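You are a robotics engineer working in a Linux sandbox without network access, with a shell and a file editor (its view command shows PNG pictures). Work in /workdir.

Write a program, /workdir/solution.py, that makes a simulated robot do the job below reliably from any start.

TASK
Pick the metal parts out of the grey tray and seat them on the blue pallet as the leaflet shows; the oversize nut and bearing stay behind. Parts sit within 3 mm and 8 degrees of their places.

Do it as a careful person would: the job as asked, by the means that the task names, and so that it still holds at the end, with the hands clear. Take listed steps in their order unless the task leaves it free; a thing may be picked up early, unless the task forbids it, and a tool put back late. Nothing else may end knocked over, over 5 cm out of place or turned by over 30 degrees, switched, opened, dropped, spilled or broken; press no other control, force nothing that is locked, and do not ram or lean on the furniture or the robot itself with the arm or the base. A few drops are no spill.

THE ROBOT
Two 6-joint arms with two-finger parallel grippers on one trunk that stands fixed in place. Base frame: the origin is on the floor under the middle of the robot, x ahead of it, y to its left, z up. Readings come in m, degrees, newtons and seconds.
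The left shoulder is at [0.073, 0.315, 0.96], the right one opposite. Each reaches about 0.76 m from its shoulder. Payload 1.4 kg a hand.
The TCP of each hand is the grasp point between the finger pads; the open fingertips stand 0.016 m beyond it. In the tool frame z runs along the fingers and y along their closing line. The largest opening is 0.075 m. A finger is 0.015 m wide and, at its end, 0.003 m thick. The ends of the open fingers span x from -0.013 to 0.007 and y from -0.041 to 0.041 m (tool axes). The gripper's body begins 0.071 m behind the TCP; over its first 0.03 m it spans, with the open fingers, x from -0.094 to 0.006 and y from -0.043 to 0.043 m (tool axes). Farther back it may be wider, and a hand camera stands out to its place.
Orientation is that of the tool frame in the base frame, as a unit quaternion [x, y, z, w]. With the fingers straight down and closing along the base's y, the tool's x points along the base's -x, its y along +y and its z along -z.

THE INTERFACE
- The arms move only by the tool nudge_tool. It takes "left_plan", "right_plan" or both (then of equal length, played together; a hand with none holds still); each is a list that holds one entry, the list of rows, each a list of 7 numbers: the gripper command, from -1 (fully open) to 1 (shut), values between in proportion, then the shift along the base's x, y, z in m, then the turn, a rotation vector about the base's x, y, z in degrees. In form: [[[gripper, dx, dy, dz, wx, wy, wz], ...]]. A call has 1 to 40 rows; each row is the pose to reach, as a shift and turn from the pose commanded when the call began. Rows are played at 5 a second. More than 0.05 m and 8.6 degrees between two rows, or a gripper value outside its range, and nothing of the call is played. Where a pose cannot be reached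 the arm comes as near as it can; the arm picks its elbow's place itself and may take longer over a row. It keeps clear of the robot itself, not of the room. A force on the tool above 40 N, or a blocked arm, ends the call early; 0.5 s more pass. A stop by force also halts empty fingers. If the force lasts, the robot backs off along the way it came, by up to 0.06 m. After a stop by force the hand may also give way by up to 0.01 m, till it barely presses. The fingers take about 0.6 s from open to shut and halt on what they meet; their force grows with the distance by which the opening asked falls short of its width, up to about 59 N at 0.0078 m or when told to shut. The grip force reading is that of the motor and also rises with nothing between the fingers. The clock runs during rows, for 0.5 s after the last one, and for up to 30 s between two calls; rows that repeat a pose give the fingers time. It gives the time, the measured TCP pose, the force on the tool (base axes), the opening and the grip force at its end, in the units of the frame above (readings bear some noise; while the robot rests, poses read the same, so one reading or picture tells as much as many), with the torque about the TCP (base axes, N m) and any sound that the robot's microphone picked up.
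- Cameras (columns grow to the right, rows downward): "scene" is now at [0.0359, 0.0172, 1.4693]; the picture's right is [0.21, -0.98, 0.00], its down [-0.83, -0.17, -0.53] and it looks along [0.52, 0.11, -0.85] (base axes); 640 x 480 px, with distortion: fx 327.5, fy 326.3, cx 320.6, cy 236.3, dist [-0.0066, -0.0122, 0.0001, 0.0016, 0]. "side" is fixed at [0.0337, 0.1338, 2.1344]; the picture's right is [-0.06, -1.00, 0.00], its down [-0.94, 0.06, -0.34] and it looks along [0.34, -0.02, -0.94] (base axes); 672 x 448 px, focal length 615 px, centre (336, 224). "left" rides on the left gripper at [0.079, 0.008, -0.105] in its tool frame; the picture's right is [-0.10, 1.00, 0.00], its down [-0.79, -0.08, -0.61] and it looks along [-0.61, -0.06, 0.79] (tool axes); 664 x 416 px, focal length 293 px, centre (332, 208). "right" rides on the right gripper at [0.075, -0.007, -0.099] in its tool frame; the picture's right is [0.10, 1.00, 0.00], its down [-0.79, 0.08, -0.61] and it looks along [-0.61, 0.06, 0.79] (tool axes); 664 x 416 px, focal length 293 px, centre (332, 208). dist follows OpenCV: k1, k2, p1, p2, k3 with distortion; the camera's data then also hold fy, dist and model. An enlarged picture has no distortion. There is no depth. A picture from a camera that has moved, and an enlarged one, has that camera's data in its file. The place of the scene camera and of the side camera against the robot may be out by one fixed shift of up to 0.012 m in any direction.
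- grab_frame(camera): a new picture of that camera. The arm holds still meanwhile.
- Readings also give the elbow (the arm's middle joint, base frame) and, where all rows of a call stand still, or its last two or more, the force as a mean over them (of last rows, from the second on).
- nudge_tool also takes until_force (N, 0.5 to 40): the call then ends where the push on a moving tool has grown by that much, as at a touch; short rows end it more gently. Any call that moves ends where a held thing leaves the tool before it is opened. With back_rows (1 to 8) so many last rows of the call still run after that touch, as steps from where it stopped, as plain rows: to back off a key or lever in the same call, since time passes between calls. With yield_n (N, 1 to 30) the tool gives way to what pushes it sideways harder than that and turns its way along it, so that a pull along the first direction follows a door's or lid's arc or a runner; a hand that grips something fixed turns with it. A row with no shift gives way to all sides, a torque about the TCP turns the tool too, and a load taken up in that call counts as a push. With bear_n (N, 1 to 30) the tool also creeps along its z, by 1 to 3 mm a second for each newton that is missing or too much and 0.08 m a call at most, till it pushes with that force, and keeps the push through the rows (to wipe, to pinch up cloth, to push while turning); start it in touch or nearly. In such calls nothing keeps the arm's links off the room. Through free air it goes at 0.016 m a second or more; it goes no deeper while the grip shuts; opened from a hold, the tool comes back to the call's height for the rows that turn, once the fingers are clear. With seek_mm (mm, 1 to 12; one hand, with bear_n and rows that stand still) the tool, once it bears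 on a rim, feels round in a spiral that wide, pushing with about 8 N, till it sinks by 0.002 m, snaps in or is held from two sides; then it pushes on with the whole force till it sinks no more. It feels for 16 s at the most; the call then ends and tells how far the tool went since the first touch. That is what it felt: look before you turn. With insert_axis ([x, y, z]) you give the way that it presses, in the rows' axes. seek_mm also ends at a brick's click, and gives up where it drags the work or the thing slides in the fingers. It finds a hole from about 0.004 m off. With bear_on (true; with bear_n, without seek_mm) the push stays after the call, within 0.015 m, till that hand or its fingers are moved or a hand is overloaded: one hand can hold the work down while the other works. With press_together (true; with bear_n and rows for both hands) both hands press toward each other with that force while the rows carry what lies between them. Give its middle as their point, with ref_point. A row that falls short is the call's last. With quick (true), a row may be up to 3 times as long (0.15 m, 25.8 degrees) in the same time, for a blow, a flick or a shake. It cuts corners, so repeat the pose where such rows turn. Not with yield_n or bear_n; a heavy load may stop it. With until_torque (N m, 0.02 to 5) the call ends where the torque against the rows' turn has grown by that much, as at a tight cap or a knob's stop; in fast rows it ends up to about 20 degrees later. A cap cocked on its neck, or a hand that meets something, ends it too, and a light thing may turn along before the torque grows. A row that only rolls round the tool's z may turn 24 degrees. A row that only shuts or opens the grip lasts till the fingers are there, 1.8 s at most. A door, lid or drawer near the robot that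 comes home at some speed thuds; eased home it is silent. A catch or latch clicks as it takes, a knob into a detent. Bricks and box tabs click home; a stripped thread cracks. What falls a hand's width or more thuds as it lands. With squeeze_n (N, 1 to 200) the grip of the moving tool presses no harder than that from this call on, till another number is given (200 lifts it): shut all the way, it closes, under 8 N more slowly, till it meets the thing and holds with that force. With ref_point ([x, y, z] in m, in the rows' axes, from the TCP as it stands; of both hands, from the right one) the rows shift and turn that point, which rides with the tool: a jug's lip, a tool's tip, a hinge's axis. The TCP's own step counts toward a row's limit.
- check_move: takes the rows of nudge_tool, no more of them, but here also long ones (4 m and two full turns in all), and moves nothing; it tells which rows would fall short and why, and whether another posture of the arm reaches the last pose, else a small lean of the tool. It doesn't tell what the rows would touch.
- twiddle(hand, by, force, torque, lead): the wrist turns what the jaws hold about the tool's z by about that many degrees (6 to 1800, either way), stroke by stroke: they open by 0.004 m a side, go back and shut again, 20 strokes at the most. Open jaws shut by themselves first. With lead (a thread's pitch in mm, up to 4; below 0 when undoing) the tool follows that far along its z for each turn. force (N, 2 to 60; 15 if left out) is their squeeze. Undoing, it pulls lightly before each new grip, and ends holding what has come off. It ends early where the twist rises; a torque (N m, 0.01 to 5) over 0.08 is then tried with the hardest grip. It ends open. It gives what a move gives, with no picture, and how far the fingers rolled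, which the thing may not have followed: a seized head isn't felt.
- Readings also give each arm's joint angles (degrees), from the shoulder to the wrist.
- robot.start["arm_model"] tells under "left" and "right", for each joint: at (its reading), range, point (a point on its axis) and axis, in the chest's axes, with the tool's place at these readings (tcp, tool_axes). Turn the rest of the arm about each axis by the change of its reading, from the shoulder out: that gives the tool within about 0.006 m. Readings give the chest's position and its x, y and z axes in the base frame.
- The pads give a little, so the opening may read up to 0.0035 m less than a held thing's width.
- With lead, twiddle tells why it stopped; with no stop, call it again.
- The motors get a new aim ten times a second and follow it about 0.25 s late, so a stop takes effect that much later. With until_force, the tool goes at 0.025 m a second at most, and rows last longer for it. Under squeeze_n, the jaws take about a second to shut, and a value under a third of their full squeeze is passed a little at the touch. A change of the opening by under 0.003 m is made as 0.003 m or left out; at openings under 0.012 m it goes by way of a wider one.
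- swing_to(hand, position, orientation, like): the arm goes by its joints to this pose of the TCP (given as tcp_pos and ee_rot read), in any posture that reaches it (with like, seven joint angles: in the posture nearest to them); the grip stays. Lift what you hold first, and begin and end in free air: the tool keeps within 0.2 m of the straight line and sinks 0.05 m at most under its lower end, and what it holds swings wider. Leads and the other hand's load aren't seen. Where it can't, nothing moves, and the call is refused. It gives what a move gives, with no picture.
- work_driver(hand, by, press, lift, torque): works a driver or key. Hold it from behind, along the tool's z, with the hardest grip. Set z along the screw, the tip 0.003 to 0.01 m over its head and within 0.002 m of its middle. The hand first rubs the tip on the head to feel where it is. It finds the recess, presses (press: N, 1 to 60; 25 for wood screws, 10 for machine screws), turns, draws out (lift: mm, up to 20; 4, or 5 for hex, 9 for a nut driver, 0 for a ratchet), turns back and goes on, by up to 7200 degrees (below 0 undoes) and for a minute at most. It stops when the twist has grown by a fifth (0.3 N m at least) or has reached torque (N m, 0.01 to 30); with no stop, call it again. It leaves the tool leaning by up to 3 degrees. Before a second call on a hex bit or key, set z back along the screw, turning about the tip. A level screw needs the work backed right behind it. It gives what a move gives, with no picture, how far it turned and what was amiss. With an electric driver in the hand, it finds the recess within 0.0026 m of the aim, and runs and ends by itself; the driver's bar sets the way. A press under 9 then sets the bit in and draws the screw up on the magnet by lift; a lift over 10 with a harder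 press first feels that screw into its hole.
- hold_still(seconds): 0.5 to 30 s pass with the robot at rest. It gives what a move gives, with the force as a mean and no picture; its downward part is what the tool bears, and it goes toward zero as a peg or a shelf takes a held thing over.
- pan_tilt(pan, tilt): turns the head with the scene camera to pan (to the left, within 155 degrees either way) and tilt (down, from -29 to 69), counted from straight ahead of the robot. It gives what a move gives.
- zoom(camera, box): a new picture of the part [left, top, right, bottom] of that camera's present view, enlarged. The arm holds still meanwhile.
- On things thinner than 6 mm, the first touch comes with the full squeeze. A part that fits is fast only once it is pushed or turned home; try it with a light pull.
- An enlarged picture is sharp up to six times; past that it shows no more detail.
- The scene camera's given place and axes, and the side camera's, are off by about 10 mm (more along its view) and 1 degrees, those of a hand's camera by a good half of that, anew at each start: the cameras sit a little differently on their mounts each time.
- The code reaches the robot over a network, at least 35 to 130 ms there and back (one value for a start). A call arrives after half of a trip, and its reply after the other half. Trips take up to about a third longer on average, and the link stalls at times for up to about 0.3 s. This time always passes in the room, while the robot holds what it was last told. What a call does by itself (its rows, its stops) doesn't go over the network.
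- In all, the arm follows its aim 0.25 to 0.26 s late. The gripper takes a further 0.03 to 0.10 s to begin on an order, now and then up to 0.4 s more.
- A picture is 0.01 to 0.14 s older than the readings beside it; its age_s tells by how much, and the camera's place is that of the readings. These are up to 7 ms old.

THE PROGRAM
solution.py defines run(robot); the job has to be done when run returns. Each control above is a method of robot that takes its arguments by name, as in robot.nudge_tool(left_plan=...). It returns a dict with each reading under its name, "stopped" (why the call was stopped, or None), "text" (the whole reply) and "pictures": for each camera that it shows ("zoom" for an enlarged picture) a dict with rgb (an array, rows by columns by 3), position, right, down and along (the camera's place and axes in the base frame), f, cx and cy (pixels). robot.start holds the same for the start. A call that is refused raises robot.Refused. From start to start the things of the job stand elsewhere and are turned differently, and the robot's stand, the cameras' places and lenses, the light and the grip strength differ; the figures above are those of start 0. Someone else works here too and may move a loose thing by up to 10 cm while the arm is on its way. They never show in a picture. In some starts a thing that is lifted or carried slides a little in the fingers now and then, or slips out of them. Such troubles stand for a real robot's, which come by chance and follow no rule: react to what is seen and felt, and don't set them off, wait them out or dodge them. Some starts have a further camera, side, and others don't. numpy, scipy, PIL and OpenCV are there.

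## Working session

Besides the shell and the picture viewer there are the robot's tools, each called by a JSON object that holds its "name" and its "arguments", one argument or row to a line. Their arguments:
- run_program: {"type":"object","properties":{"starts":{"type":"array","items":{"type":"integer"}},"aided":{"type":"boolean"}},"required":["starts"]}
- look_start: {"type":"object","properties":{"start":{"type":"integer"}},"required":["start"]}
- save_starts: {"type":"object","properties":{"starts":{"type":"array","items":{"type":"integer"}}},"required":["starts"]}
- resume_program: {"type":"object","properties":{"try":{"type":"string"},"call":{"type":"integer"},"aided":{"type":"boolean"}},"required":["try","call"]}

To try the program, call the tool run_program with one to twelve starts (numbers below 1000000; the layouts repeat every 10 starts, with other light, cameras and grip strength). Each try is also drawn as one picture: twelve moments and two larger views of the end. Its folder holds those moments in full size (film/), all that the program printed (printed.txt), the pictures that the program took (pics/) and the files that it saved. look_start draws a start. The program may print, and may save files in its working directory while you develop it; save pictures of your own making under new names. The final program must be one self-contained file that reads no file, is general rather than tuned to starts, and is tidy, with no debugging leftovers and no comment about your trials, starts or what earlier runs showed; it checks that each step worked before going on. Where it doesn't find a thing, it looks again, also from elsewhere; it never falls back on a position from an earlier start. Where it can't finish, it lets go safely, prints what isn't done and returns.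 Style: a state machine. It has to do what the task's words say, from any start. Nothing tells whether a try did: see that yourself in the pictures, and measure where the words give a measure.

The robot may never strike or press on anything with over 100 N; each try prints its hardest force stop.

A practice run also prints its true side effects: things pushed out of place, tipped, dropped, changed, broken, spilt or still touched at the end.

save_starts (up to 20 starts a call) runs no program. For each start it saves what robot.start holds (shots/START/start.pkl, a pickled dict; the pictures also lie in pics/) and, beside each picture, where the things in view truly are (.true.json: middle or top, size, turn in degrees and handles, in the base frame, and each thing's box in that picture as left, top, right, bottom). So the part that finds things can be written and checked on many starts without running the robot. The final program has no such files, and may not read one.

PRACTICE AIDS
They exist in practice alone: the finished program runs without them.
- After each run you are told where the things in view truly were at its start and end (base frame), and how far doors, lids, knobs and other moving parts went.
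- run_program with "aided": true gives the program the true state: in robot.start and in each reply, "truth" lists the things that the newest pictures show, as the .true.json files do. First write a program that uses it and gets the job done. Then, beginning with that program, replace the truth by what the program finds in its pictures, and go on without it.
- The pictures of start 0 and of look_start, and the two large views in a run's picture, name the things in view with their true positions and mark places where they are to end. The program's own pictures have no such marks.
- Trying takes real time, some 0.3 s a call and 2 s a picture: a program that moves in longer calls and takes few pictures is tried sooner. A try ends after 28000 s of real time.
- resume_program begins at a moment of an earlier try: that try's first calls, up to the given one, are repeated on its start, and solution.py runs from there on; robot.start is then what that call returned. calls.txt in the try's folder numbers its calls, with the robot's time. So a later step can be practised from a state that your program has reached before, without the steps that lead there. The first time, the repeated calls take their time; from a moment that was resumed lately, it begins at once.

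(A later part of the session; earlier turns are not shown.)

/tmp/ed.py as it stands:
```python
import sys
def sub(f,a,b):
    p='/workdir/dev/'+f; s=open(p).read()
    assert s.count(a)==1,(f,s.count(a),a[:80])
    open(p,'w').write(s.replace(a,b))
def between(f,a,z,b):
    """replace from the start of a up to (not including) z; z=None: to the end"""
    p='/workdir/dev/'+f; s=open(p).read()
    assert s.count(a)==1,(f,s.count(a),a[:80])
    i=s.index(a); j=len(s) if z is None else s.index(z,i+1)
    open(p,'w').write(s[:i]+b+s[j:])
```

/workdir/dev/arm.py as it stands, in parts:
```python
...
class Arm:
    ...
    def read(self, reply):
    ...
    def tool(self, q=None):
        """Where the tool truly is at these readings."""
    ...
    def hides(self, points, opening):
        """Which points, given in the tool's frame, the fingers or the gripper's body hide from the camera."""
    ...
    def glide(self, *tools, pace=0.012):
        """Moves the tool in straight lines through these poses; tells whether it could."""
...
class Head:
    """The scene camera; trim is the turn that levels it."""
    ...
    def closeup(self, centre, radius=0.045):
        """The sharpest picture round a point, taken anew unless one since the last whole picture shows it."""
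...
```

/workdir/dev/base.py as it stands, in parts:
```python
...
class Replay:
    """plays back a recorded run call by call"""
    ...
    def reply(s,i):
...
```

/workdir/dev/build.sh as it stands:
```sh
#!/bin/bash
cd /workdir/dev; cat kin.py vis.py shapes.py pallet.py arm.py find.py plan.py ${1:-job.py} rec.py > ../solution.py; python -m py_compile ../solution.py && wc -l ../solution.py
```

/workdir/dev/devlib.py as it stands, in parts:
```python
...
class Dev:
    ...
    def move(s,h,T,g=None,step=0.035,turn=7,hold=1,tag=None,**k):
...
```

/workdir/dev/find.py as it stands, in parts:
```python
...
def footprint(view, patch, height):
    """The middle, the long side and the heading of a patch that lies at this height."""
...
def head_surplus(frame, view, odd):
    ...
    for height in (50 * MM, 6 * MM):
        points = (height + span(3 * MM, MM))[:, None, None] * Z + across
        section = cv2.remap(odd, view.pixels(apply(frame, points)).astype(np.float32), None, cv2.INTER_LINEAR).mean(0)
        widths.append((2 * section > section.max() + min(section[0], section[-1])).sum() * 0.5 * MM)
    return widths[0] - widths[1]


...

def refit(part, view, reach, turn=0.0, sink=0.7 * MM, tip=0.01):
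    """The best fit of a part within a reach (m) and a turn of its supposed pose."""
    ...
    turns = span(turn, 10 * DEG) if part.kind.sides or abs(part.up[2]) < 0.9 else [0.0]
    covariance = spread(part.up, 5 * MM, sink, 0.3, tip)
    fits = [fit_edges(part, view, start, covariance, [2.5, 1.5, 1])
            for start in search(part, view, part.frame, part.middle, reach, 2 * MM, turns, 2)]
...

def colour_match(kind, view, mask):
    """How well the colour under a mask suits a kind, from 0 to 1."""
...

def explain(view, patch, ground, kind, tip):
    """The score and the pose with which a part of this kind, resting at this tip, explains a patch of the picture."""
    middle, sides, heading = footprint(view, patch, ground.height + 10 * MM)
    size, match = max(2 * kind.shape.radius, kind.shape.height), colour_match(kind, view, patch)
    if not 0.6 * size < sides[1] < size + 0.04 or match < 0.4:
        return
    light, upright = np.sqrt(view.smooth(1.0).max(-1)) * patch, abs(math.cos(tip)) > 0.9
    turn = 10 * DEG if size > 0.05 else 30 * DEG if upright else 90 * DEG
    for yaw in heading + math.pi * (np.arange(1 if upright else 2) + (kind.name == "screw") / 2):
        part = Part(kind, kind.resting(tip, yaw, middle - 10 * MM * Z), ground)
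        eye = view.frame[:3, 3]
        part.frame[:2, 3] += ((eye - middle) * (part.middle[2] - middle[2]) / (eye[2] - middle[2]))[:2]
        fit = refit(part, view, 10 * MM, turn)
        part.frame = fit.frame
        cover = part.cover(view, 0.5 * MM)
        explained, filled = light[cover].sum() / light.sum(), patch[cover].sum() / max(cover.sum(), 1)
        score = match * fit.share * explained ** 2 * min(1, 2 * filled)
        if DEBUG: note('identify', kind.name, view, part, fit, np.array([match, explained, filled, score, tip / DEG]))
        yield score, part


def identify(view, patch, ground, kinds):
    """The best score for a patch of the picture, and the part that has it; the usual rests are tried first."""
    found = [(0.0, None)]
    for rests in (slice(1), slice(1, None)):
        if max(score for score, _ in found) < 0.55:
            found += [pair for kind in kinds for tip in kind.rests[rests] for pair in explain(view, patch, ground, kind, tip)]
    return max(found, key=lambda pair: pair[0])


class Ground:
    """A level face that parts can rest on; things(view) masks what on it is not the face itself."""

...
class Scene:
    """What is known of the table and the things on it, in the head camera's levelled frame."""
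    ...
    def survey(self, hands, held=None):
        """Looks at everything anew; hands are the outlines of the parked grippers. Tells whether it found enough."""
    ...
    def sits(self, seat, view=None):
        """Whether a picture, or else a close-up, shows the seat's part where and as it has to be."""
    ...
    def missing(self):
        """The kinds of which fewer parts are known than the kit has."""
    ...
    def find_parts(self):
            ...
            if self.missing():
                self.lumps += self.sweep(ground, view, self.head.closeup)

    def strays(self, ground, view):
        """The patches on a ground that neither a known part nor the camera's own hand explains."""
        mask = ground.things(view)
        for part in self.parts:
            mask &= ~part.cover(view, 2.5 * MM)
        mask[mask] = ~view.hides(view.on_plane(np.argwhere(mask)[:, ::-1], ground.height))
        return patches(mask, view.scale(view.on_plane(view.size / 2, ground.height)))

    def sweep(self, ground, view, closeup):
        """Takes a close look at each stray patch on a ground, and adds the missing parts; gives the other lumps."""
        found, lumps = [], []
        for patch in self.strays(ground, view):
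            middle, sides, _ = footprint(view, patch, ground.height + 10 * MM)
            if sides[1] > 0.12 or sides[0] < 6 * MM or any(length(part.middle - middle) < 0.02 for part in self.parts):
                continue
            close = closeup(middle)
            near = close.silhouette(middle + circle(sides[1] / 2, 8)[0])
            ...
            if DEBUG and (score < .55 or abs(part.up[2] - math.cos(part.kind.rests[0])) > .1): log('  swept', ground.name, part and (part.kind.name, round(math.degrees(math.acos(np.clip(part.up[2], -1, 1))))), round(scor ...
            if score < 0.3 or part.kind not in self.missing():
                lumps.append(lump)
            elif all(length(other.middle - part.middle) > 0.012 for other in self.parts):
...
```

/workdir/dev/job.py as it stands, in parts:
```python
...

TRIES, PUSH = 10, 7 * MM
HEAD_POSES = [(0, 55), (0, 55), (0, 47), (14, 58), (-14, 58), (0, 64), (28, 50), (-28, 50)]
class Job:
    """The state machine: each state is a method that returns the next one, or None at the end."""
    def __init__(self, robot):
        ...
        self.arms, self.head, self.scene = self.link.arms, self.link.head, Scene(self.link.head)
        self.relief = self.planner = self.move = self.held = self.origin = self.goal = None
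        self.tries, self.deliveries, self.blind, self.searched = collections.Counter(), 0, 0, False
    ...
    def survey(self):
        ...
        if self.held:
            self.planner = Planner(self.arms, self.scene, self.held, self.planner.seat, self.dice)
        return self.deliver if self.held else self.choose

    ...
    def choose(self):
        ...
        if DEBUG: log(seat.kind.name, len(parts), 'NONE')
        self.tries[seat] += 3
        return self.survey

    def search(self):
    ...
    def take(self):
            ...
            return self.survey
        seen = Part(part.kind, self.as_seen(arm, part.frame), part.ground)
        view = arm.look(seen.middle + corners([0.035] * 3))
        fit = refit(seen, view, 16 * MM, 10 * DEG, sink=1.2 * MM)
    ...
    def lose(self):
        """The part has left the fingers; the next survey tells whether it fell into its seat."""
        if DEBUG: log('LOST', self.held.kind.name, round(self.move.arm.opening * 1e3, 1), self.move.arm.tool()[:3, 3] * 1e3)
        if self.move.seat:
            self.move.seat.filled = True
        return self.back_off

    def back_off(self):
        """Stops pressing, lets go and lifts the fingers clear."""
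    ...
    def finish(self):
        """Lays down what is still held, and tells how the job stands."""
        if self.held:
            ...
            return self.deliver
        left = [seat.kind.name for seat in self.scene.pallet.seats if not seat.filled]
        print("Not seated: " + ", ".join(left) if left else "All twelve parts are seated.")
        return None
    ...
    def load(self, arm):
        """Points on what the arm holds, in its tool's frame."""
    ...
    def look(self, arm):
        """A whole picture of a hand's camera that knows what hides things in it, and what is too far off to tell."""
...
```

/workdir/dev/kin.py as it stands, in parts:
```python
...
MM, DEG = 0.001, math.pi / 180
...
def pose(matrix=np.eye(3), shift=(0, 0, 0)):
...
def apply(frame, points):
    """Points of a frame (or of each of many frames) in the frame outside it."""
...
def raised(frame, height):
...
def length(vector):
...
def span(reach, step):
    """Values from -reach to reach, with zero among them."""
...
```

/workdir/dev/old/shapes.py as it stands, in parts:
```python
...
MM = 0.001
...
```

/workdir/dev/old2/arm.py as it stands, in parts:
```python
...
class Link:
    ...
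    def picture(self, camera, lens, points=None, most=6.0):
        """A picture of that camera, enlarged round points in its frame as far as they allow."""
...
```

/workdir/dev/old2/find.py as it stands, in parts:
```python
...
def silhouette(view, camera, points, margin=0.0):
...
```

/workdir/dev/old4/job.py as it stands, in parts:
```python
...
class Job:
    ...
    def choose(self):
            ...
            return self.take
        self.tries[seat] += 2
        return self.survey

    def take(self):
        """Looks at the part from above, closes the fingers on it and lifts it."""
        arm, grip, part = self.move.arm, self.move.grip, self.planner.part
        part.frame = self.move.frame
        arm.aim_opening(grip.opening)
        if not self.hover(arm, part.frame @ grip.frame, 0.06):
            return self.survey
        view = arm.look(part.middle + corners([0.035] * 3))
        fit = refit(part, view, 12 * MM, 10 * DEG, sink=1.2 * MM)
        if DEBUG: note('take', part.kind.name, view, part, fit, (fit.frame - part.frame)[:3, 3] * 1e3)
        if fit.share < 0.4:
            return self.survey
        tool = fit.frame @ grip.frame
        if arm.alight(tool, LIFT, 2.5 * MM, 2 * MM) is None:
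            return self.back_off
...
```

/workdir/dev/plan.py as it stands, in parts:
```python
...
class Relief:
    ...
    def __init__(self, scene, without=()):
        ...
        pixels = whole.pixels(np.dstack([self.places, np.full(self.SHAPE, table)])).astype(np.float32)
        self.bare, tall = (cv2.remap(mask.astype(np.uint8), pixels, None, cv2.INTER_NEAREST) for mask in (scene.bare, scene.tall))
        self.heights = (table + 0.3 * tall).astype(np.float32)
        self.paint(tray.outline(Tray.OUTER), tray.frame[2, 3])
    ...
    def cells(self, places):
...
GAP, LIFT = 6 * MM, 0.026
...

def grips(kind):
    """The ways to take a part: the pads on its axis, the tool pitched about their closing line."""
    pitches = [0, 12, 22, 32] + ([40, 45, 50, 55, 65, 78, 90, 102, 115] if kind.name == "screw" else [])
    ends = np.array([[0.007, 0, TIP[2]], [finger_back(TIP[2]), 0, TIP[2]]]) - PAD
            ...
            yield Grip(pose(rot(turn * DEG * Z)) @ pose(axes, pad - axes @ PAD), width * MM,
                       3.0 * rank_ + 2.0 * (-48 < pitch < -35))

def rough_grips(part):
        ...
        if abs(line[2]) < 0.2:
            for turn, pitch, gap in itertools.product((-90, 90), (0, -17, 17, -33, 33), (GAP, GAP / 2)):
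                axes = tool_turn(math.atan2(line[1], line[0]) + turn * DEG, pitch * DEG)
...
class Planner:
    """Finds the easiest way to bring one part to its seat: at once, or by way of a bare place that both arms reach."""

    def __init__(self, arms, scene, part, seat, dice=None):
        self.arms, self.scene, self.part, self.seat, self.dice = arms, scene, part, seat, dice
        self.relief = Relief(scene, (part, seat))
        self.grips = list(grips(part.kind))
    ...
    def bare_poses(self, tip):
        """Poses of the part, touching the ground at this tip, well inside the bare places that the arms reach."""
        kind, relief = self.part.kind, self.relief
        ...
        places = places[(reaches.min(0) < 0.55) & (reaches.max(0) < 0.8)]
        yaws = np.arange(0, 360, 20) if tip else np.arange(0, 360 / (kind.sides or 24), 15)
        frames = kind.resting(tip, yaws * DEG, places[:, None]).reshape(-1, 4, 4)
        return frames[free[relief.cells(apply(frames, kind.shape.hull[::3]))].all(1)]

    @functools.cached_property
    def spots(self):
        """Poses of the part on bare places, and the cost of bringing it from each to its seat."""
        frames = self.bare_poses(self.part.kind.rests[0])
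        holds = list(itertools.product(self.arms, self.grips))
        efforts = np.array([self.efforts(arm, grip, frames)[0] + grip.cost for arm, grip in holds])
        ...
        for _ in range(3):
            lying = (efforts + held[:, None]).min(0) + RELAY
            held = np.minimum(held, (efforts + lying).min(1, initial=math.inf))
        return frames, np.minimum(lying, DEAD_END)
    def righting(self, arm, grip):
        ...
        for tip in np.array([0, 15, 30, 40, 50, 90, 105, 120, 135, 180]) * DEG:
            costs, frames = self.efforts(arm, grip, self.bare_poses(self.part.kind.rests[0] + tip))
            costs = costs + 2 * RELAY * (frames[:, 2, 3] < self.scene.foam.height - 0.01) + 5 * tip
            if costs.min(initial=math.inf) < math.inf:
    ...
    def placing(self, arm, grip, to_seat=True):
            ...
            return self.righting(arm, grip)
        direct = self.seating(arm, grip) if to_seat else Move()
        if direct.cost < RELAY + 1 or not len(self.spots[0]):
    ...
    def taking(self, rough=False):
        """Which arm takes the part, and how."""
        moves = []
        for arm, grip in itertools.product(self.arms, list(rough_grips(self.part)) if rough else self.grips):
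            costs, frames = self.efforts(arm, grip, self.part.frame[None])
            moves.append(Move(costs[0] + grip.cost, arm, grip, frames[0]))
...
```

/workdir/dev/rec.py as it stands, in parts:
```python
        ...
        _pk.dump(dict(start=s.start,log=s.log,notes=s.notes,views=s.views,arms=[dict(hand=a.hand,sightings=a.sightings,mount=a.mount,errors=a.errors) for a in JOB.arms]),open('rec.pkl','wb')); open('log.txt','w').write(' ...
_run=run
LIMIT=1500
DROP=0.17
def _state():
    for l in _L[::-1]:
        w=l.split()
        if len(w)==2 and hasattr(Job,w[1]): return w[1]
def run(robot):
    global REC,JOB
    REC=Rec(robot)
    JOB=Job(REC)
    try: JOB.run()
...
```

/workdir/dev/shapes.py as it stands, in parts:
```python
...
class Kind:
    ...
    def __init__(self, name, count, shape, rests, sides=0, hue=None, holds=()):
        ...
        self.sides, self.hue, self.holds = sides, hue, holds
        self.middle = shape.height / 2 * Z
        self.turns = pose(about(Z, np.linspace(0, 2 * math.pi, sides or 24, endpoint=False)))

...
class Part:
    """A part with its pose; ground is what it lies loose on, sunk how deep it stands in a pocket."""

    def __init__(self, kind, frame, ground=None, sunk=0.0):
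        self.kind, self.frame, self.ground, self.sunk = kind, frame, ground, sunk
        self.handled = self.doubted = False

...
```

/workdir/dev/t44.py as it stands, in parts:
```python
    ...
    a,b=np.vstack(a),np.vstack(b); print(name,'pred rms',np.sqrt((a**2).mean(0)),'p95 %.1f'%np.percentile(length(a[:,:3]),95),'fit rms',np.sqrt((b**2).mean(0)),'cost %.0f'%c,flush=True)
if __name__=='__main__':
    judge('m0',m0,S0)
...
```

```bash
cd /workdir/dev; python judge.py '023_*' | cut -c1-250; for s in 40 41 42 43 44 45; do echo "== $s: $(grep -c DROP ../runs/023_start$s/log.txt) drops: $(grep DROP ../runs/023_start$s/log.txt | awk '{printf "%s:%s ",$1,$3}')"; done
```

```text
023_start40 calls 840 BAD ['screw 56mm z-0 t0'] [] Not seated: screw real 1446 cpu 236
023_start41 calls 664 OK [] [] All twelve parts are seated. real 1071 cpu 193
023_start42 calls 956 BAD ['screw 56mm z-0 t0'] [] Not seated: screw real 1658 cpu 296
023_start43 calls 970 BAD ['steel nut 52mm z-0 t0'] [] Not seated: bush, nut real 1618 cpu 287
023_start44 calls 1099 BAD ['ball bearing 319mm z-20 t180', 'steel nut 336mm z-20 t0', 'steel nut 296mm z-20 t0'] [] Not seated: bearing, nut, nut real 1818 cpu 298
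023_start45 calls 731 BAD ['bush 63mm z-0 t0'] [] Not seated: bush real 1193 cpu 222
== 40: 12 drops: 142:screw 160:screw 258:bush 278:bush 342:bush 430:collar 451:collar 528:pulley 653:nut 713:key 732:key 800:key 
== 41: 8 drops: 74:screw 112:screw 128:screw 148:screw 164:screw 283:bush 409:collar 624:key 
== 42: 8 drops: 79:screw 192:screw 275:bush 334:bush 453:collar 519:pulley 560:pulley 719:nut 
== 43: 10 drops: 72:screw 186:bush 206:bush 493:collar 541:collar 644:nut 686:nut 842:key 862:key 908:key 
== 44: 8 drops: 133:screw 178:screw 199:screw 411:bush 431:bush 527:collar 592:pulley 658:bearing 
== 45: 6 drops: 83:screw 190:bush 241:bush 389:collar 647:key 695:key 
```

```bash
cd /workdir/dev; cat > t49.py <<'EOF'
# after each drop: where the part truly lies, and what the program did next
import pickle,sys,re,numpy as np
for run in sys.argv[1].split(','):
    R=pickle.load(open('/workdir/runs/%s/rec.pkl'%run,'rb')); L=open('/workdir/runs/%s/log.txt'%run).read().split('\n')
    T=[(i+1,l[2]['truth']) for i,l in enumerate(R['log']) if l[2].get('truth') and l[0]=='grab_frame' and l[1]['camera']=='scene']
    print('==',run)
    for j,l in enumerate(L):
        w=l.split()
        if len(w)>2 and w[1]=='DROP':
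            n=int(w[0]); before=[t for i,t in T if i<=n][-1]; after=next((t for i,t in T if i>n),[])
            new=[t for t in after if min([np.linalg.norm(np.subtract(t['centre'],u['centre'])) for u in before if u['name']==t['name']]+[1])>.004]
            s=' '.join('%s(%.3f %.3f %.3f t%d)'%(t['name'].split()[-1],*t['centre'],t['tilt']) for t in new)
            nxt=[]
            for m in L[j+1:]:
                v=m.split()
                if len(v)>2 and v[1]=='swept' : nxt.append('sw:'+re.sub(r"[(',)]",'',' '.join(v[2:]).split('[')[0]).strip())
                if len(v)==2 and v[1]=='search': nxt.append('SEARCH')
                if len(v)>2 and (re.match(r'[LR][0-9.]+$',v[2]) or v[-1]=='NONE') and not re.match(r'[LR][0-9]',v[1]): nxt.append(' '.join(x for x in v[1:] if x[0] not in 'jw')); break
            print(n,w[2],'z%.0f'%float(re.findall(r'[-\d.]+',l.split('[')[1])[2]),'->',s or 'UNSEEN','|',', '.join(nxt)[:170])
EOF
python t49.py 023_start40,023_start41,023_start42,023_start43,023_start44,023_start45
```

```text
== 023_start40
142 screw z800 -> screw(0.351 0.019 0.748 t86) | screw R9.8 a-50 t36 @0.38,0.01,0.75
160 screw z918 -> screw(0.427 0.023 0.748 t86) | sw:table screw 86 0.32, screw 1 NONE
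258 bush z797 -> UNSEEN | bush R3.2 a-21 t-22 @0.36,0.07,0.74
278 bush z877 -> bush(0.524 -0.042 0.777 t180) | sw:pallet bush 180 0.55, bush L14.6 a-147 t33 @0.53,-0.02,0.79 ROUGH179
342 bush z910 -> bush(0.519 0.148 0.817 t0) | bush L7.5 a0 t0 @0.53,0.17,0.81
430 collar z914 -> collar(0.455 0.134 0.811 t0) | sw:tray collar 0 0.44, collar L2.0 a32 t33 @0.63,0.20,0.81
451 collar z914 -> collar(0.603 0.164 0.811 t0) | collar L3.7 a-21 t-21 @0.61,0.18,0.81
528 pulley z919 -> pulley(0.365 0.009 0.753 t0) | pulley R0.2 a0 t0 @0.37,0.03,0.74
653 nut z861 -> UNSEEN | nut L1.3 a21 t21 @0.62,0.33,0.81
713 key z907 -> key(0.368 0.010 0.746 t0) | key R0.6 a11 t11 @0.37,0.03,0.74
732 key z830 -> key(0.368 -0.002 0.746 t0) | key R3.2 a11 t11 @0.37,0.01,0.74
800 key z827 -> key(0.361 -0.167 0.746 t0) | key R3.1 a11 t12 @0.37,-0.15,0.74
== 023_start41
74 screw z857 -> UNSEEN | screw R6.9 a102 t15 @0.41,-0.03,0.81
112 screw z780 -> UNSEEN | screw R5.0 a54 t-31 @0.26,-0.40,0.74
128 screw z808 -> UNSEEN | screw R4.9 a54 t-31 @0.26,-0.40,0.74
148 screw z851 -> screw(0.398 -0.212 0.773 t86) | screw R11.2 a102 t15 @0.38,-0.23,0.77
164 screw z812 -> screw(0.391 -0.214 0.773 t86) | screw R10.3 a102 t15 @0.37,-0.23,0.77
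283 bush z908 -> bush(0.409 0.019 0.817 t0) | bush R0.1 a0 t0 @0.40,0.02,0.80
409 collar z819 -> collar(0.368 -0.281 0.772 t180) | collar R0.1 a0 t0 @0.36,-0.28,0.76
624 key z850 -> UNSEEN | key R2.5 a21 t22 @0.43,-0.01,0.80
== 023_start42
79 screw z908 -> screw(0.447 0.160 0.812 t86) | screw L7.5 a-90 t-3 @0.47,0.01,0.82
192 screw z794 -> screw(0.290 -0.129 0.748 t86) | screw R5.4 a-50 t36 @0.29,-0.10,0.76
275 bush z955 -> bush(0.512 0.257 0.817 t0) | bush L3.0 a0 t0 @0.51,0.26,0.82
334 bush z930 -> bush(0.303 -0.035 0.752 t0) | bush L7.9 a-11 t-12 @0.29,-0.03,0.75
453 collar z853 -> collar(0.352 -0.196 0.747 t0) | collar R1.7 a-11 t-12 @0.34,-0.19,0.75
519 pulley z895 -> pulley(0.416 -0.246 0.778 t180) | sw:pallet pulley 180 0.91, pulley R15.3 a-163 t16 @0.41,-0.24,0.81 ROUGH179
560 pulley z905 -> pulley(0.464 0.245 0.824 t90) | sw:tray pulley 90 0.48, pulley L9.9 a-90 t0 @0.46,0.26,0.84 ROUGH90
719 nut z874 -> nut(0.405 0.275 0.811 t0) | nut L3.0 a0 t0 @0.40,0.28,0.82
== 023_start43
72 screw z851 -> screw(0.478 0.165 0.812 t86) | screw L6.9 a90 t3 @0.49,0.19,0.81
186 bush z895 -> bush(0.472 0.006 0.817 t0) | bush R0.3 a11 t12 @0.49,0.00,0.81
206 bush z848 -> bush(0.379 -0.364 0.786 t16) | sw:pallet bush 0 0.13, sw:table None 0.0, SEARCH, sw:table None 0.0, sw:table None 0.0, sw:table None 0.0, sw:pallet bush 0 0.25, sw:table None 0.0, sw:table None 0.0, bu
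493 collar z934 -> collar(0.411 0.028 0.811 t0) | collar R0.3 a11 t12 @0.43,0.02,0.81
541 collar z919 -> collar(0.503 -0.110 0.811 t180) | collar R0.0 a0 t0 @0.52,-0.12,0.81
644 nut z924 -> nut(0.569 -0.337 0.746 t0) | sw:table nut 90 0.35, nut R0.3 a11 t12 @0.58,-0.34,0.74
686 nut z918 -> nut(0.518 -0.017 0.824 t0) | sw:table nut 90 0.32, nut R9.6 a-90 t16 @0.36,-0.77,0.75 ROUGH90
842 key z913 -> key(0.407 -0.051 0.814 t90) | sw:tray key 90 0.89, key L8.4 a-72 t17 @0.42,-0.06,0.82 ROUGH89
862 key z887 -> key(0.403 -0.043 0.814 t90) | sw:tray key 90 0.86, key L6.2 a-72 t17 @0.42,-0.05,0.82 ROUGH89
908 key z848 -> key(0.477 0.131 0.810 t180) | key L5.3 a11 t12 @0.50,0.13,0.81
== 023_start44
133 screw z901 -> screw(0.495 0.069 0.812 t86) | screw L7.1 a-78 t8 @0.48,0.04,0.81
178 screw z816 -> UNSEEN | screw R5.5 a54 t-31 @0.38,-0.15,0.75
199 screw z901 -> screw(0.372 -0.183 0.748 t86) | screw R6.0 a50 t-36 @0.38,-0.21,0.75
411 bush z865 -> UNSEEN | bush L8.4 a32 t31 @0.64,0.31,0.81
431 bush z914 -> bush(0.404 -0.100 0.752 t0) | bush R1.9 a11 t12 @0.41,-0.10,0.74
527 collar z912 -> collar(0.376 -0.140 0.747 t0) | collar R0.3 a11 t11 @0.38,-0.14,0.74
592 pulley z812 -> pulley(0.374 -0.069 0.753 t0) | pulley R2.2 a0 t0 @0.38,-0.07,0.74
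658 bearing z795 -> bearing(0.215 -0.519 1.001 t10) | SEARCH, sw:table None 0.0, sw:table None 0.0, sw:tray None 0.0, sw:tray None 0.0, sw:pallet bearing 90 0.08, sw:pallet None 0.0, sw:table None 0.0, sw:table None 0.0, bea
== 023_start45
83 screw z908 -> screw(0.299 -0.084 0.748 t86) | screw R4.9 a54 t-31 @0.27,-0.09,0.75
190 bush z929 -> bush(0.404 0.144 0.822 t28) | sw:tray bush 0 0.23, SEARCH, sw:tray bush 0 0.24, sw:tray bush 100 0.13, sw:tray bush 0 0.13, sw:table None 0.0, sw:table None 0.0, sw:table None 0.0, sw:table None 0.0, 
241 bush z819 -> bush(0.373 -0.096 0.752 t0) | sw:tray bush 0 0.23, bush R1.5 a0 t0 @0.38,-0.10,0.75
389 collar z865 -> collar(0.302 0.224 0.811 t0) | sw:tray bush 0 0.22, collar R1.8 a21 t22 @0.46,0.09,0.81
647 key z884 -> key(0.302 0.100 0.810 t0) | sw:tray bush 0 0.21, key R0.4 a0 t0 @0.31,0.09,0.81
695 key z839 -> key(0.426 -0.047 0.746 t0) | sw:tray bush 180 0.2, key R0.3 a0 t0 @0.43,-0.06,0.75
```

```bash
cd /workdir/dev; f(){ python lg.py $1 $2 $3 | sed -E 's/\|swept table None[^|]*\|//g; s/ +/ /g' | cut -c1-420; }; f 023_start40 158 215; f 023_start42 76 260 | grep -vE "^[0-9]+ (bush|collar)"; f 023_start44 650 800 | head -14
```

```text
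== 023_start40
g16.6 > R7.1 a-50 t-50 j102 seat |DROP screw row 7 of 17 [430.9 50.6 917.6]| |[sound] None ['heard: thud']| |lose| |LOST screw 0.0 [527.3 -39.9 866.2]| |swept table ('screw', 86) 0.32 [432.6 42.7 754.8]| 
171 screw 1 NONE |still screw 0.49 0.71| 
175 screw 1 NONE |still screw 0.49 0.71| 
179 bush L4.0 a0 t0 j73 @0.55,0.28,0.81 P.81 T.93 .. g20.4 > L3.9 a0 t0 j1 @0.36,-0.01,0.74 P.74 d0 |still screw 0.50 0.69| 
203 bush R0.9 a21 t22 j8 @0.36,-0.01,0.74 P.82 T.73 . g20.9 > R0.4 a21 t21 j3 seat H.84 P.83
== 023_start42
. g16.7 > L6.7 a90 t3 j9 @0.25,-0.06,0.76 |DROP screw row 5 of 15 [444.6 113.8 907.6]| |lose| |LOST screw 0.0 [277.7 -97.7 816.1]| 
91 screw L7.5 a-90 t-3 j-90 @0.47,0.01,0.82 P.81 T.28[-4 -4 0] |still screw 0.49 0.56| 
102 screw L12.6 a-90 t-3 j-86 @0.47,0.01,0.82 P.80 T.20 
113 screw L10.8 a-90 t-3 j-86 @0.47,0.01,0.82 P.81 T.19[-5 -2 0] |still screw 0.49 0.55| 
124 screw L12.0 a102 t15 j88 @0.47,0.01,0.82 P.84 T.74 m[-1 0 5] . g16.7 > L9.1 a102 t15 j-54 @0.24,0.21,0.76 P.04 P.06[-5 -8 0 0 -0 1] d-0 
148 screw R9.1 a-78 t8 j-17 @0.23,0.21,0.76 P.12[1 5 10 -0 0 -0] P.12[-4 20 21 -4 2 -1] T.54 . g16.7 > R8.7 a-78 t8 j-34 @0.30,-0.10,0.76 P.98 d-0 |still screw 0.49 0.55| 
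171 screw R5.6 a-50 t36 j-47 @0.29,-0.10,0.76 P.65 T.52 . |[stopped] stopped in row 5 (right hand): the force on the tool passed | |SETTLE True [ 0.3 0.2 0.1 -0.2 -0. 0.2]| 
187 screw R4.9 a-54 t31 j-47 @0.29,-0.10,0.76 P.63 T.43 . g16.7 |DROP screw row 1 of 4 [ 279.6 -155.3 794.2]| |lose| |LOST screw 0.0 [ 274.1 -159.3 801.4]| |still screw 0.49 0.55| 
202 screw R5.4 a-50 t36 j-38 @0.29,-0.10,0.76 P.72 T.62 .. g16.7 > R4.2 a-50 t-50 j-77 seat H.89 P.93 H.91 P.93 ... i-0 
231 screw 1 NONE |still screw 0.49 0.55| 
234 screw 1 NONE 
237 screw 1 NONE |still screw 0.49 0.55| 
== 023_start44
P.87 T.88 . g45.9 > R0.3 a0 t0 j-30 seat H.74 P.79 |DROP bearing row 2 of 5 [ 418. -270.6 795.3]| H.88[-3 -0 9 0 0 0] P.84 |lose| |LOST bearing 0.0 [ 421.4 -269.2 792.6]| |sits bearing 0.14 0.87 1.0| |sits bearing 0.09 0.77 1.0| |search| P.87 P.82 P.88 |swept tray None 0.0 [487.5 200.7 815.9]| |swept tray None 0.0 [472.4 244.2 815.9]| P.87 P.70 |swept pallet ('bearing', 90) 0.08 [ 613.4 -326.8 776.9]| |swept pallet N
704 bearing 0 NONE |search| P.87 P.84 P.87 |swept tray None 0.0 [472.8 244.2 815.9]| |swept tray None 0.0 [469.5 193.8 815.9]| |swept tray None 0.0 [506.4 201.3 815.9]| |swept tray None 0.0 [503.3 239.5 815.9]| P.88 P.69 |swept pallet ('bearing', 90) 0.07 [ 613.5 -327.5 776.9]| |swept pallet None 0.0 [ 633.9 -280.5 776.9]| 
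742 bearing 0 NONE 
745 nut L4.9 a0 t0 j-48 @0.49,0.33,0.80 P.89 T.79 . g23.1 > L4.8 a0 t0 j-17 @0.36,-0.06,0.74 P.00 P.00 d-2 
767 nut R1.8 a32 t32 j-8 @0.36,-0.06,0.74 P.85 T.81 |[stopped] stopped in row 8 (right hand): the force on the tool passed | |SETTLE True [ 0.2 0.1 -0.3 0.1 -0.2 -0.2]| 
781 nut L13.1 a0 t0 j-72 @0.39,-0.01,0.74 P.98 T.11[-9 -7 0] 
794 nut L13.4 a0 t0 j-72 @0.39,-0.01,0.74 P.99 T.11[-12 -6 0]
```

```bash
cd /workdir/dev; ls ../runs/023_start40/n017*still* ../runs/023_start42/n009*take* ../runs/023_start42/n01[0-5]*take* ../runs/023_start42/n023*still*; python mont.py /tmp/m.png 3 0.7 $(ls ../runs/023_start40/n017*still* | head -1) $(ls ../runs/023_start42/n023*still* | head -1) $(ls ../runs/023_start42/n009*take* ../runs/023_start42/n01[0-5]*take* | sed -n '1p;2p;4p;5p')
```

```text
../runs/023_start40/n0175_still_screw.jpg
../runs/023_start40/n0179_still_screw.jpg
../runs/023_start42/n0095_take_screw.jpg
../runs/023_start42/n0106_take_screw.jpg
../runs/023_start42/n0117_take_screw.jpg
../runs/023_start42/n0127_take_screw.jpg
../runs/023_start42/n0152_take_screw.jpg
../runs/023_start42/n0234_still_screw.jpg
```

View /tmp/m.png

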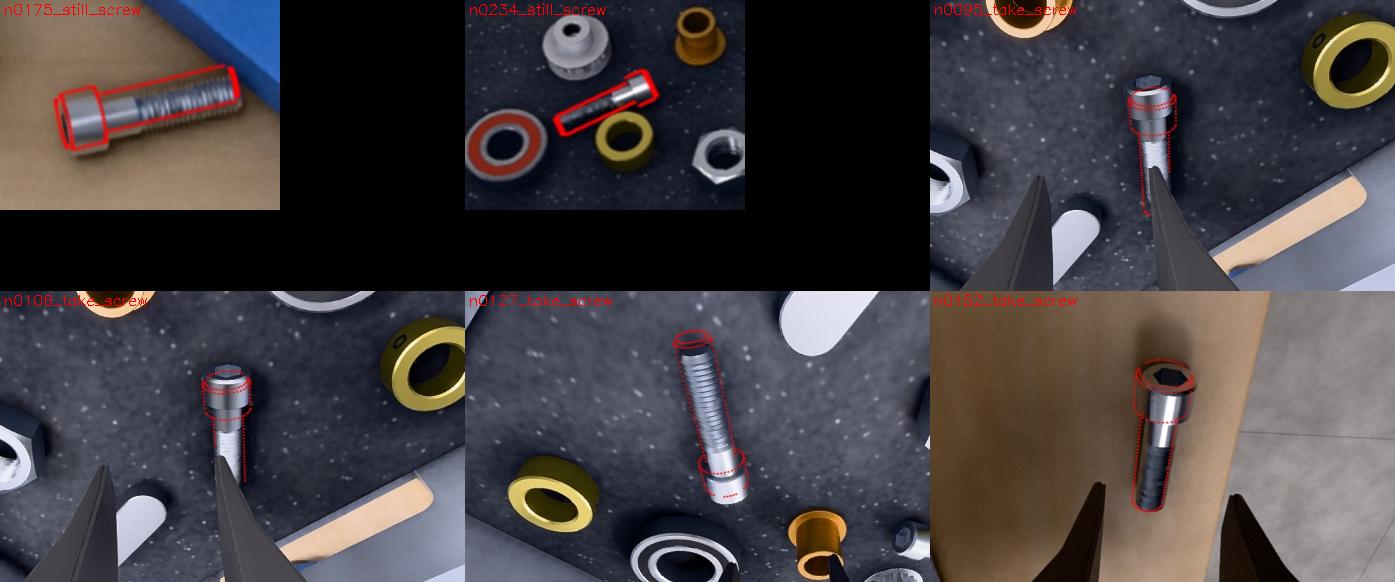

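```bash
cd /workdir/dev; mkdir -p old6; cp *.py old6/; cat > /tmp/e4.py <<'EOF'
from ed import *
# --- finding
sub('shapes.py','''    """A part with its pose; ground is what it lies loose on, sunk how deep it stands in a pocket."""

    def __init__(self, kind, frame, ground=None, sunk=0.0):
        self.kind, self.frame, self.ground, self.sunk = kind, frame, ground, sunk
''','''    """A part with its pose.

    ground: what it lies loose on. sunk: how deep it stands in a pocket. propped: it leans or lies on something else.
    """

    def __init__(self, kind, frame, ground=None, sunk=0.0, propped=False):
        self.kind, self.frame, self.ground, self.sunk, self.propped = kind, frame, ground, sunk, propped
''')
sub('find.py','''        points = (height + span(3 * MM, MM))[:, None, None] * Z + across
        section = cv2.remap(odd, view.pixels(apply(frame, points)).astype(np.float32), None, cv2.INTER_LINEAR).mean(0)
''','''        points = apply(frame, (height + span(3 * MM, MM))[:, None, None] * Z + across)
        if view.hides(points.reshape(-1, 3)).any():
            return 6 * MM
        section = cv2.remap(odd, view.pixels(points).astype(np.float32), None, cv2.INTER_LINEAR).mean(0)
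''')
sub('find.py','''def refit(part, view, reach, turn=0.0, sink=0.7 * MM, tip=0.01):''','''def refit(part, view, reach, turn=0.0, sink=0.7 * MM):''')
sub('find.py','''    covariance = spread(part.up, 5 * MM, sink, 0.3, tip)
''','''    covariance = spread(part.up, 5 * MM, 4 * MM if part.propped else sink, 0.3, 0.2 if part.propped else 0.01)
''')
between('find.py','def explain(','class Ground:','''def explain(view, patch, ground, kind, tip):
    """The scores and poses with which a part of this kind, at this tip, explains a patch of the picture."""
    middle, sides, heading = footprint(view, patch, ground.height + 10 * MM)
    size, match = max(2 * kind.shape.radius, kind.shape.height), colour_match(kind, view, patch)
    if not 0.6 * size < sides[1] < size + 0.04 or match < 0.4:
        return
    light, upright, propped = np.sqrt(view.smooth(1.0).max(-1)) * patch, abs(math.cos(tip)) > 0.9, tip not in kind.rests
    turn = 10 * DEG if size > 0.05 else 30 * DEG if upright else 90 * DEG
    yaws = np.arange(0, 360, 60 if propped and size < 0.05 else 360 if upright and not propped else 180) * DEG
    for yaw in heading + yaws + (kind.name == "screw") * math.pi / 2:
        part = Part(kind, kind.resting(tip, yaw, middle - 10 * MM * Z), ground, propped=propped)
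        eye = view.frame[:3, 3]
        part.frame[:2, 3] += ((eye - middle) * (part.middle[2] - middle[2]) / (eye[2] - middle[2]))[:2]
        fit = refit(part, view, 10 * MM, turn)
        part.frame = fit.frame
        cover = part.cover(view, 0.5 * MM)
        explained, filled = light[cover].sum() / light.sum(), patch[cover].sum() / max(cover.sum(), 1)
        score = match * fit.share * explained ** 2 * min(1, 2 * filled) * (0.8 if propped else 1)
        if DEBUG: note('identify', kind.name, view, part, fit, np.array([match, explained, filled, score, tip / DEG]))
        yield score, part


def identify(view, patch, ground, kinds):
    """The best score for a patch of the picture, and the part that has it: as it usually rests, else otherwise, else aslant."""
    found = [(0.0, None)]
    for tips in (lambda kind: kind.rests[:1], lambda kind: kind.rests[1:], lambda kind: kind.leans):
        if max(score for score, _ in found) < 0.55:
            found += [pair for kind in kinds for tip in tips(kind) for pair in explain(view, patch, ground, kind, tip)]
    return max(found, key=lambda pair: pair[0])


''')
sub('shapes.py','''        self.middle = shape.height / 2 * Z
        self.turns''','''        self.leans = np.radians([abs(rest - 20) for rest in rests if rest in (0, 180) and holds and name != "screw"])
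        self.middle = shape.height / 2 * Z
        self.turns''')
sub('find.py','''                self.lumps += self.sweep(ground, view, self.head.closeup)
''','''                self.lumps += self.sweep(ground, view, self.head.closeup)
        for seat in self.pallet.seats:
            if not seat.filled and seat.kind in self.missing():
                seat.filled = self.sits(seat, self.pallet.view)
        for kind, under in itertools.product(self.missing(), self.parts):
            if kind.leans.size and kind in self.missing():
                self.look_on_top(under, kind)

    def look_on_top(self, under, kind):
        """Adds a part of this kind if one lies on top of another part."""
        view, top = self.head.closeup(under.middle), apply(under.frame, under.kind.shape.hull)[:, 2].max()
        part = Part(kind, kind.resting(0.0, 0.0, np.r_[under.middle[:2], top]), under.ground)
        fit = refit(part, view, under.kind.shape.radius, 90 * DEG)
        part.frame, part.propped = fit.frame, True
        if DEBUG and fit.share > .45: log('  on top', kind.name, under.kind.name, round(fit.share, 2))
        if fit.share > 0.65 and colour_match(kind, view, part.cover(view)) > 0.4:
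            self.parts.append(part)
''')
sub('find.py','''            if score < 0.3 or part.kind not in self.missing():
''','''            least = 0.45 if part and ground is self.table and part.kind.name != "screw" else 0.3
            if score < least or part.kind not in self.missing():
''')
# --- planning
sub('plan.py','''        self.bare, tall = (cv2.remap(mask.astype(np.uint8), pixels, None, cv2.INTER_NEAREST) for mask in (scene.bare, scene.tall))
''','''        self.bare, tall, top = (cv2.remap(mask.astype(np.uint8), pixels, None, cv2.INTER_NEAREST)
                                for mask in (scene.bare, scene.tall, whole.silhouette(scene.outline)))
        self.inland = cv2.distanceTransform(top, cv2.DIST_L2, 3) * self.CELL
''')
sub('plan.py','def grips(kind):','def grips(kind, gap=GAP):')
sub('plan.py','90, 102, 115] if','90, 102, 115, 128] if')
sub('plan.py','''                       3.0 * rank_ + 2.0 * (-48 < pitch < -35))''','''                       3.0 * rank_ + 2.0 * (-48 < pitch < -35) + 6.0 * (gap < GAP), gap=gap)''')
sub('plan.py','(0, -17, 17, -33, 33)','(0, -17, 17, -33, 33, -46, 46)')
sub('plan.py','''    """Finds the easiest way to bring one part to its seat: at once, or by way of a bare place that both arms reach."""

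    def __init__(self, arms, scene, part, seat, dice=None):
        self.arms, self.scene, self.part, self.seat, self.dice = arms, scene, part, seat, dice
''','''    """Finds the easiest way to bring one part to its seat: at once, or by way of bare places.

    With dice it varies its choices. With away_from, another part, it only lays the part aside, well away from that one.
    """

    def __init__(self, arms, scene, part, seat, dice=None, away_from=None):
        self.arms, self.scene, self.part, self.seat, self.dice, self.away_from = arms, scene, part, seat, dice, away_from
''')
sub('plan.py','''        yaws = np.arange(0, 360, 20) if tip''','''        if self.away_from:
            places = places[length(places - self.away_from.middle) > 0.1]
        yaws = np.arange(0, 360, 20) if tip''')
sub('plan.py','''        return frames[free[relief.cells(apply(frames, kind.shape.hull[::3]))].all(1)]
''','''        frames = frames[free[relief.cells(apply(frames, kind.shape.hull[::3]))].all(1)]
        return frames, np.interp(relief.inland[relief.cells(apply(frames, kind.middle))], [0.03, 0.09], [3, 0])
''')
sub('plan.py','''        """Poses of the part, touching the ground at this tip, well inside the bare places that the arms reach."""''','''        """Poses of the part at this tip on the bare places that the arms reach, and costs for being near the table's edge."""''')
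sub('plan.py','''        frames = self.bare_poses(self.part.kind.rests[0])
''','''        frames, risks = self.bare_poses(self.part.kind.rests[0])
''')
sub('plan.py','''.min(0) + RELAY
''','''.min(0) + RELAY + risks
''')
sub('plan.py','''            costs, frames = self.efforts(arm, grip, self.bare_poses(self.part.kind.rests[0] + tip))
            costs = costs + 2 * RELAY''','''            frames, risks = self.bare_poses(self.part.kind.rests[0] + tip)
            costs, frames = self.efforts(arm, grip, frames)
            costs = costs + 2 * risks + 2 * RELAY''')
sub('plan.py','if to_seat else Move()','if to_seat and not self.away_from else Move()')
sub('plan.py','''        """Which arm takes the part, and how."""
        moves = []
        for arm, grip in itertools.product(self.arms, list(rough_grips(self.part)) if rough else self.grips):
''','''        """Which arm takes the part, and how; if rough, by the makeshift grips."""
        moves, ways = [], [*rough_grips(self.part), *grips(self.part.kind, GAP / 2)] if rough else self.grips
        for arm, grip in itertools.product(self.arms, ways):
''')
# --- the job
sub('job.py','TRIES, PUSH = 10,','TRIES, PUSH = 14,')
sub('job.py','self.held = self.origin = self.goal = None','self.due = self.held = self.origin = self.goal = None')
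sub('job.py','self.planner.seat, self.dice)\n','self.planner.seat, self.dice, self.planner.away_from)\n')
sub('job.py','''        self.tries[seat] += 3
        return self.survey
''','''        self.tries[seat] += 2
        self.due = (astray or parts or [None])[0]
        return self.make_room if self.due else self.survey

    def make_room(self):
        """No grip fits the part that is due: picks a close neighbour of it to be laid aside."""
        gaps = {part: length(part.middle - self.due.middle) - part.kind.shape.radius for part in self.scene.parts}
        for part in sorted(gaps, key=gaps.get):
            seat = next((seat for seat in self.scene.pallet.seats if seat.kind is part.kind and not seat.filled), None)
            if seat and part is not self.due and gaps[part] < 0.055:
                self.planner = Planner(self.arms, self.scene, part, seat, away_from=self.due)
                self.move = self.planner.taking()
                if self.move.cost < DEAD_END:
                    if DEBUG: log(part.kind.name, say(self.move))
                    return self.take
        return self.survey
''')
sub('job.py','part.frame), part.ground)\n        view = arm.look(seen','part.frame), part.ground, propped=part.propped)\n        view = arm.look(seen')
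sub('job.py','''        if self.move.seat:
            self.move.seat.filled = True
        return self.back_off
''','''        if self.move.seat:
            self.move.seat.filled = True
        self.move.arm.glide(raised(self.move.arm.tool(), LIFT))
        return self.back_off
''')
sub('job.py','''        """The part has left the fingers; the next survey''','''        """The part has left the fingers: lifts them before they open. The next survey''')
sub('job.py','''        """Lays down what is still held, and tells how the job stands."""''','''        """Lays down what is still held, goes back once to the steps that failed, and tells how the job stands."""''')
sub('job.py','''        left = [seat.kind.name for seat in self.scene.pallet.seats if not seat.filled]
        print("Not seated: " + ", ".join(left) if left else''','''        left = [seat for seat in self.scene.pallet.seats if not seat.filled]
        if left and self.blind < len(HEAD_POSES) and not self.tries["again"]:
            print("Trying once more: " + ", ".join(seat.kind.name for seat in left))
            self.tries = collections.Counter({"again": 1, **{seat: TRIES // 2 for seat in left}})
            return self.survey
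        print("Not seated: " + ", ".join(seat.kind.name for seat in left) if left else''')
# --- development: what the table's other things and the empty seats look like
sub('rec.py','DROP=0.17','DROP=0')
sub('rec.py','''_run=run
''','''_run=run
_cal=Job.calibrate
def calibrate(self):
    sc=self.scene; parts=sc.parts; sc.parts=[]; log('PROBE'); sc.sweep(sc.table,sc.head.whole,sc.head.closeup); log('PROBED',[p.kind.name for p in sc.parts],[s.kind.name for s in sc.pallet.seats if sc.sits(s,sc.pallet.view)])
    for k in KINDS.values():
        for u in parts:
            if k.leans.size and u.kind is not k and u.kind.count==1 or u.kind.name=='key' and k.name=='nut': sc.look_on_top(u,k)
    log('ONTOP',[p.kind.name for p in sc.parts]); sc.parts=parts
    return _cal(self)
Job.calibrate=calibrate
''')
EOF
PYTHONPATH=. python /tmp/e4.py && ./build.sh; cat > t50.py <<'EOF'
# the current code on a recorded survey: python t50.py run call  (call: the survey's grab_frame, counted from 1)
exec(open('base.py').read())
np.set_printoptions(precision=3,suppress=True)
def scene_at(run,ns,quiet=False):
    r=Replay('/workdir/runs/'+run); st={}
    class L:
        def call(_,name,**k):
            i0=st['i']
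            if name=='grab_frame': return r.reply(i0)
            c=[i for i in range(i0+1,len(r.log)) if r.log[i][0]=='zoom' and r.log[i][1]['camera']=='scene' and all(r.log[j][0] in('zoom','grab_frame') for j in range(i0,i))]
            return r.reply(min(c,key=lambda i:np.abs(np.subtract(r.log[i][1]['box'],k['box'])).sum()))
    G=[i for i,l in enumerate(r.log) if l[0]=='grab_frame' and l[1]['camera']=='scene']
    sc=Scene(Head(L()))
    for n in [0]+ns:
        st['i']=next(i for i in G if i>=n); t=time.time(); ok=sc.survey([])
        print(run,st['i']+1,ok,'%.0fs'%(time.time()-t),'missing',[k.name for k in sc.missing()],'filled',sum(s.filled for s in sc.pallet.seats),[(p.kind.name,p.ground.name,p.middle,round(math.degrees(math.acos(p.up[2])))) for p in sc.parts if p.propped or p.ground is not sc.foam])
    return sc
DEBUG=True
def note(*a): pass
def log(*a): print('   ',*a)
if __name__=='__main__': scene_at(sys.argv[1],[int(x) for x in sys.argv[2].split(',')])
EOF
export OMP_NUM_THREADS=1; (timeout 500 python t50.py 023_start45 191 2>&1 | cut -c1-300 > /tmp/a.txt &  timeout 500 python t50.py 023_start43 207,687 2>&1 | cut -c1-400; wait); cat /tmp/a.txt
```

```text
2169 ../solution.py
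023_start43 14 True 5s missing [] filled 0 []
      swept pallet ('bush', 16) 0.46 [ 392.413 -374.152  776.939]
      swept pallet None 0.0 [ 401.425 -454.822  776.939]
      swept pallet None 0.0 [ 401.504 -511.769  776.939]
023_start43 213 True 2s missing [] filled 1 [('bush', 'pallet', array([ 0.388, -0.368,  0.786]), 16), ('screw', 'table', array([ 0.362, -0.761,  0.75 ]), 86)]
023_start43 694 False 0s missing [] filled 1 [('bush', 'pallet', array([ 0.388, -0.368,  0.786]), 16), ('screw', 'table', array([ 0.362, -0.761,  0.75 ]), 86)]
      swept tray ('screw', 86) 0.54 [386.066 339.029 821.649]
023_start45 14 True 7s missing [] filled 0 []
      swept tray ('bush', 158) 0.3 [408.362 137.104 821.649]
      swept pallet None 0.0 [ 494.505 -295.255  782.649]
      swept pallet None 0.0 [ 548.56  -275.783  782.649]
      on top bush nut 0.46
      on top bush bush 0.8
023_start45 198 True 2s missing [] filled 2 [('bush', 'tray', array([0.442, 0.337, 0.849]), 0)]
```

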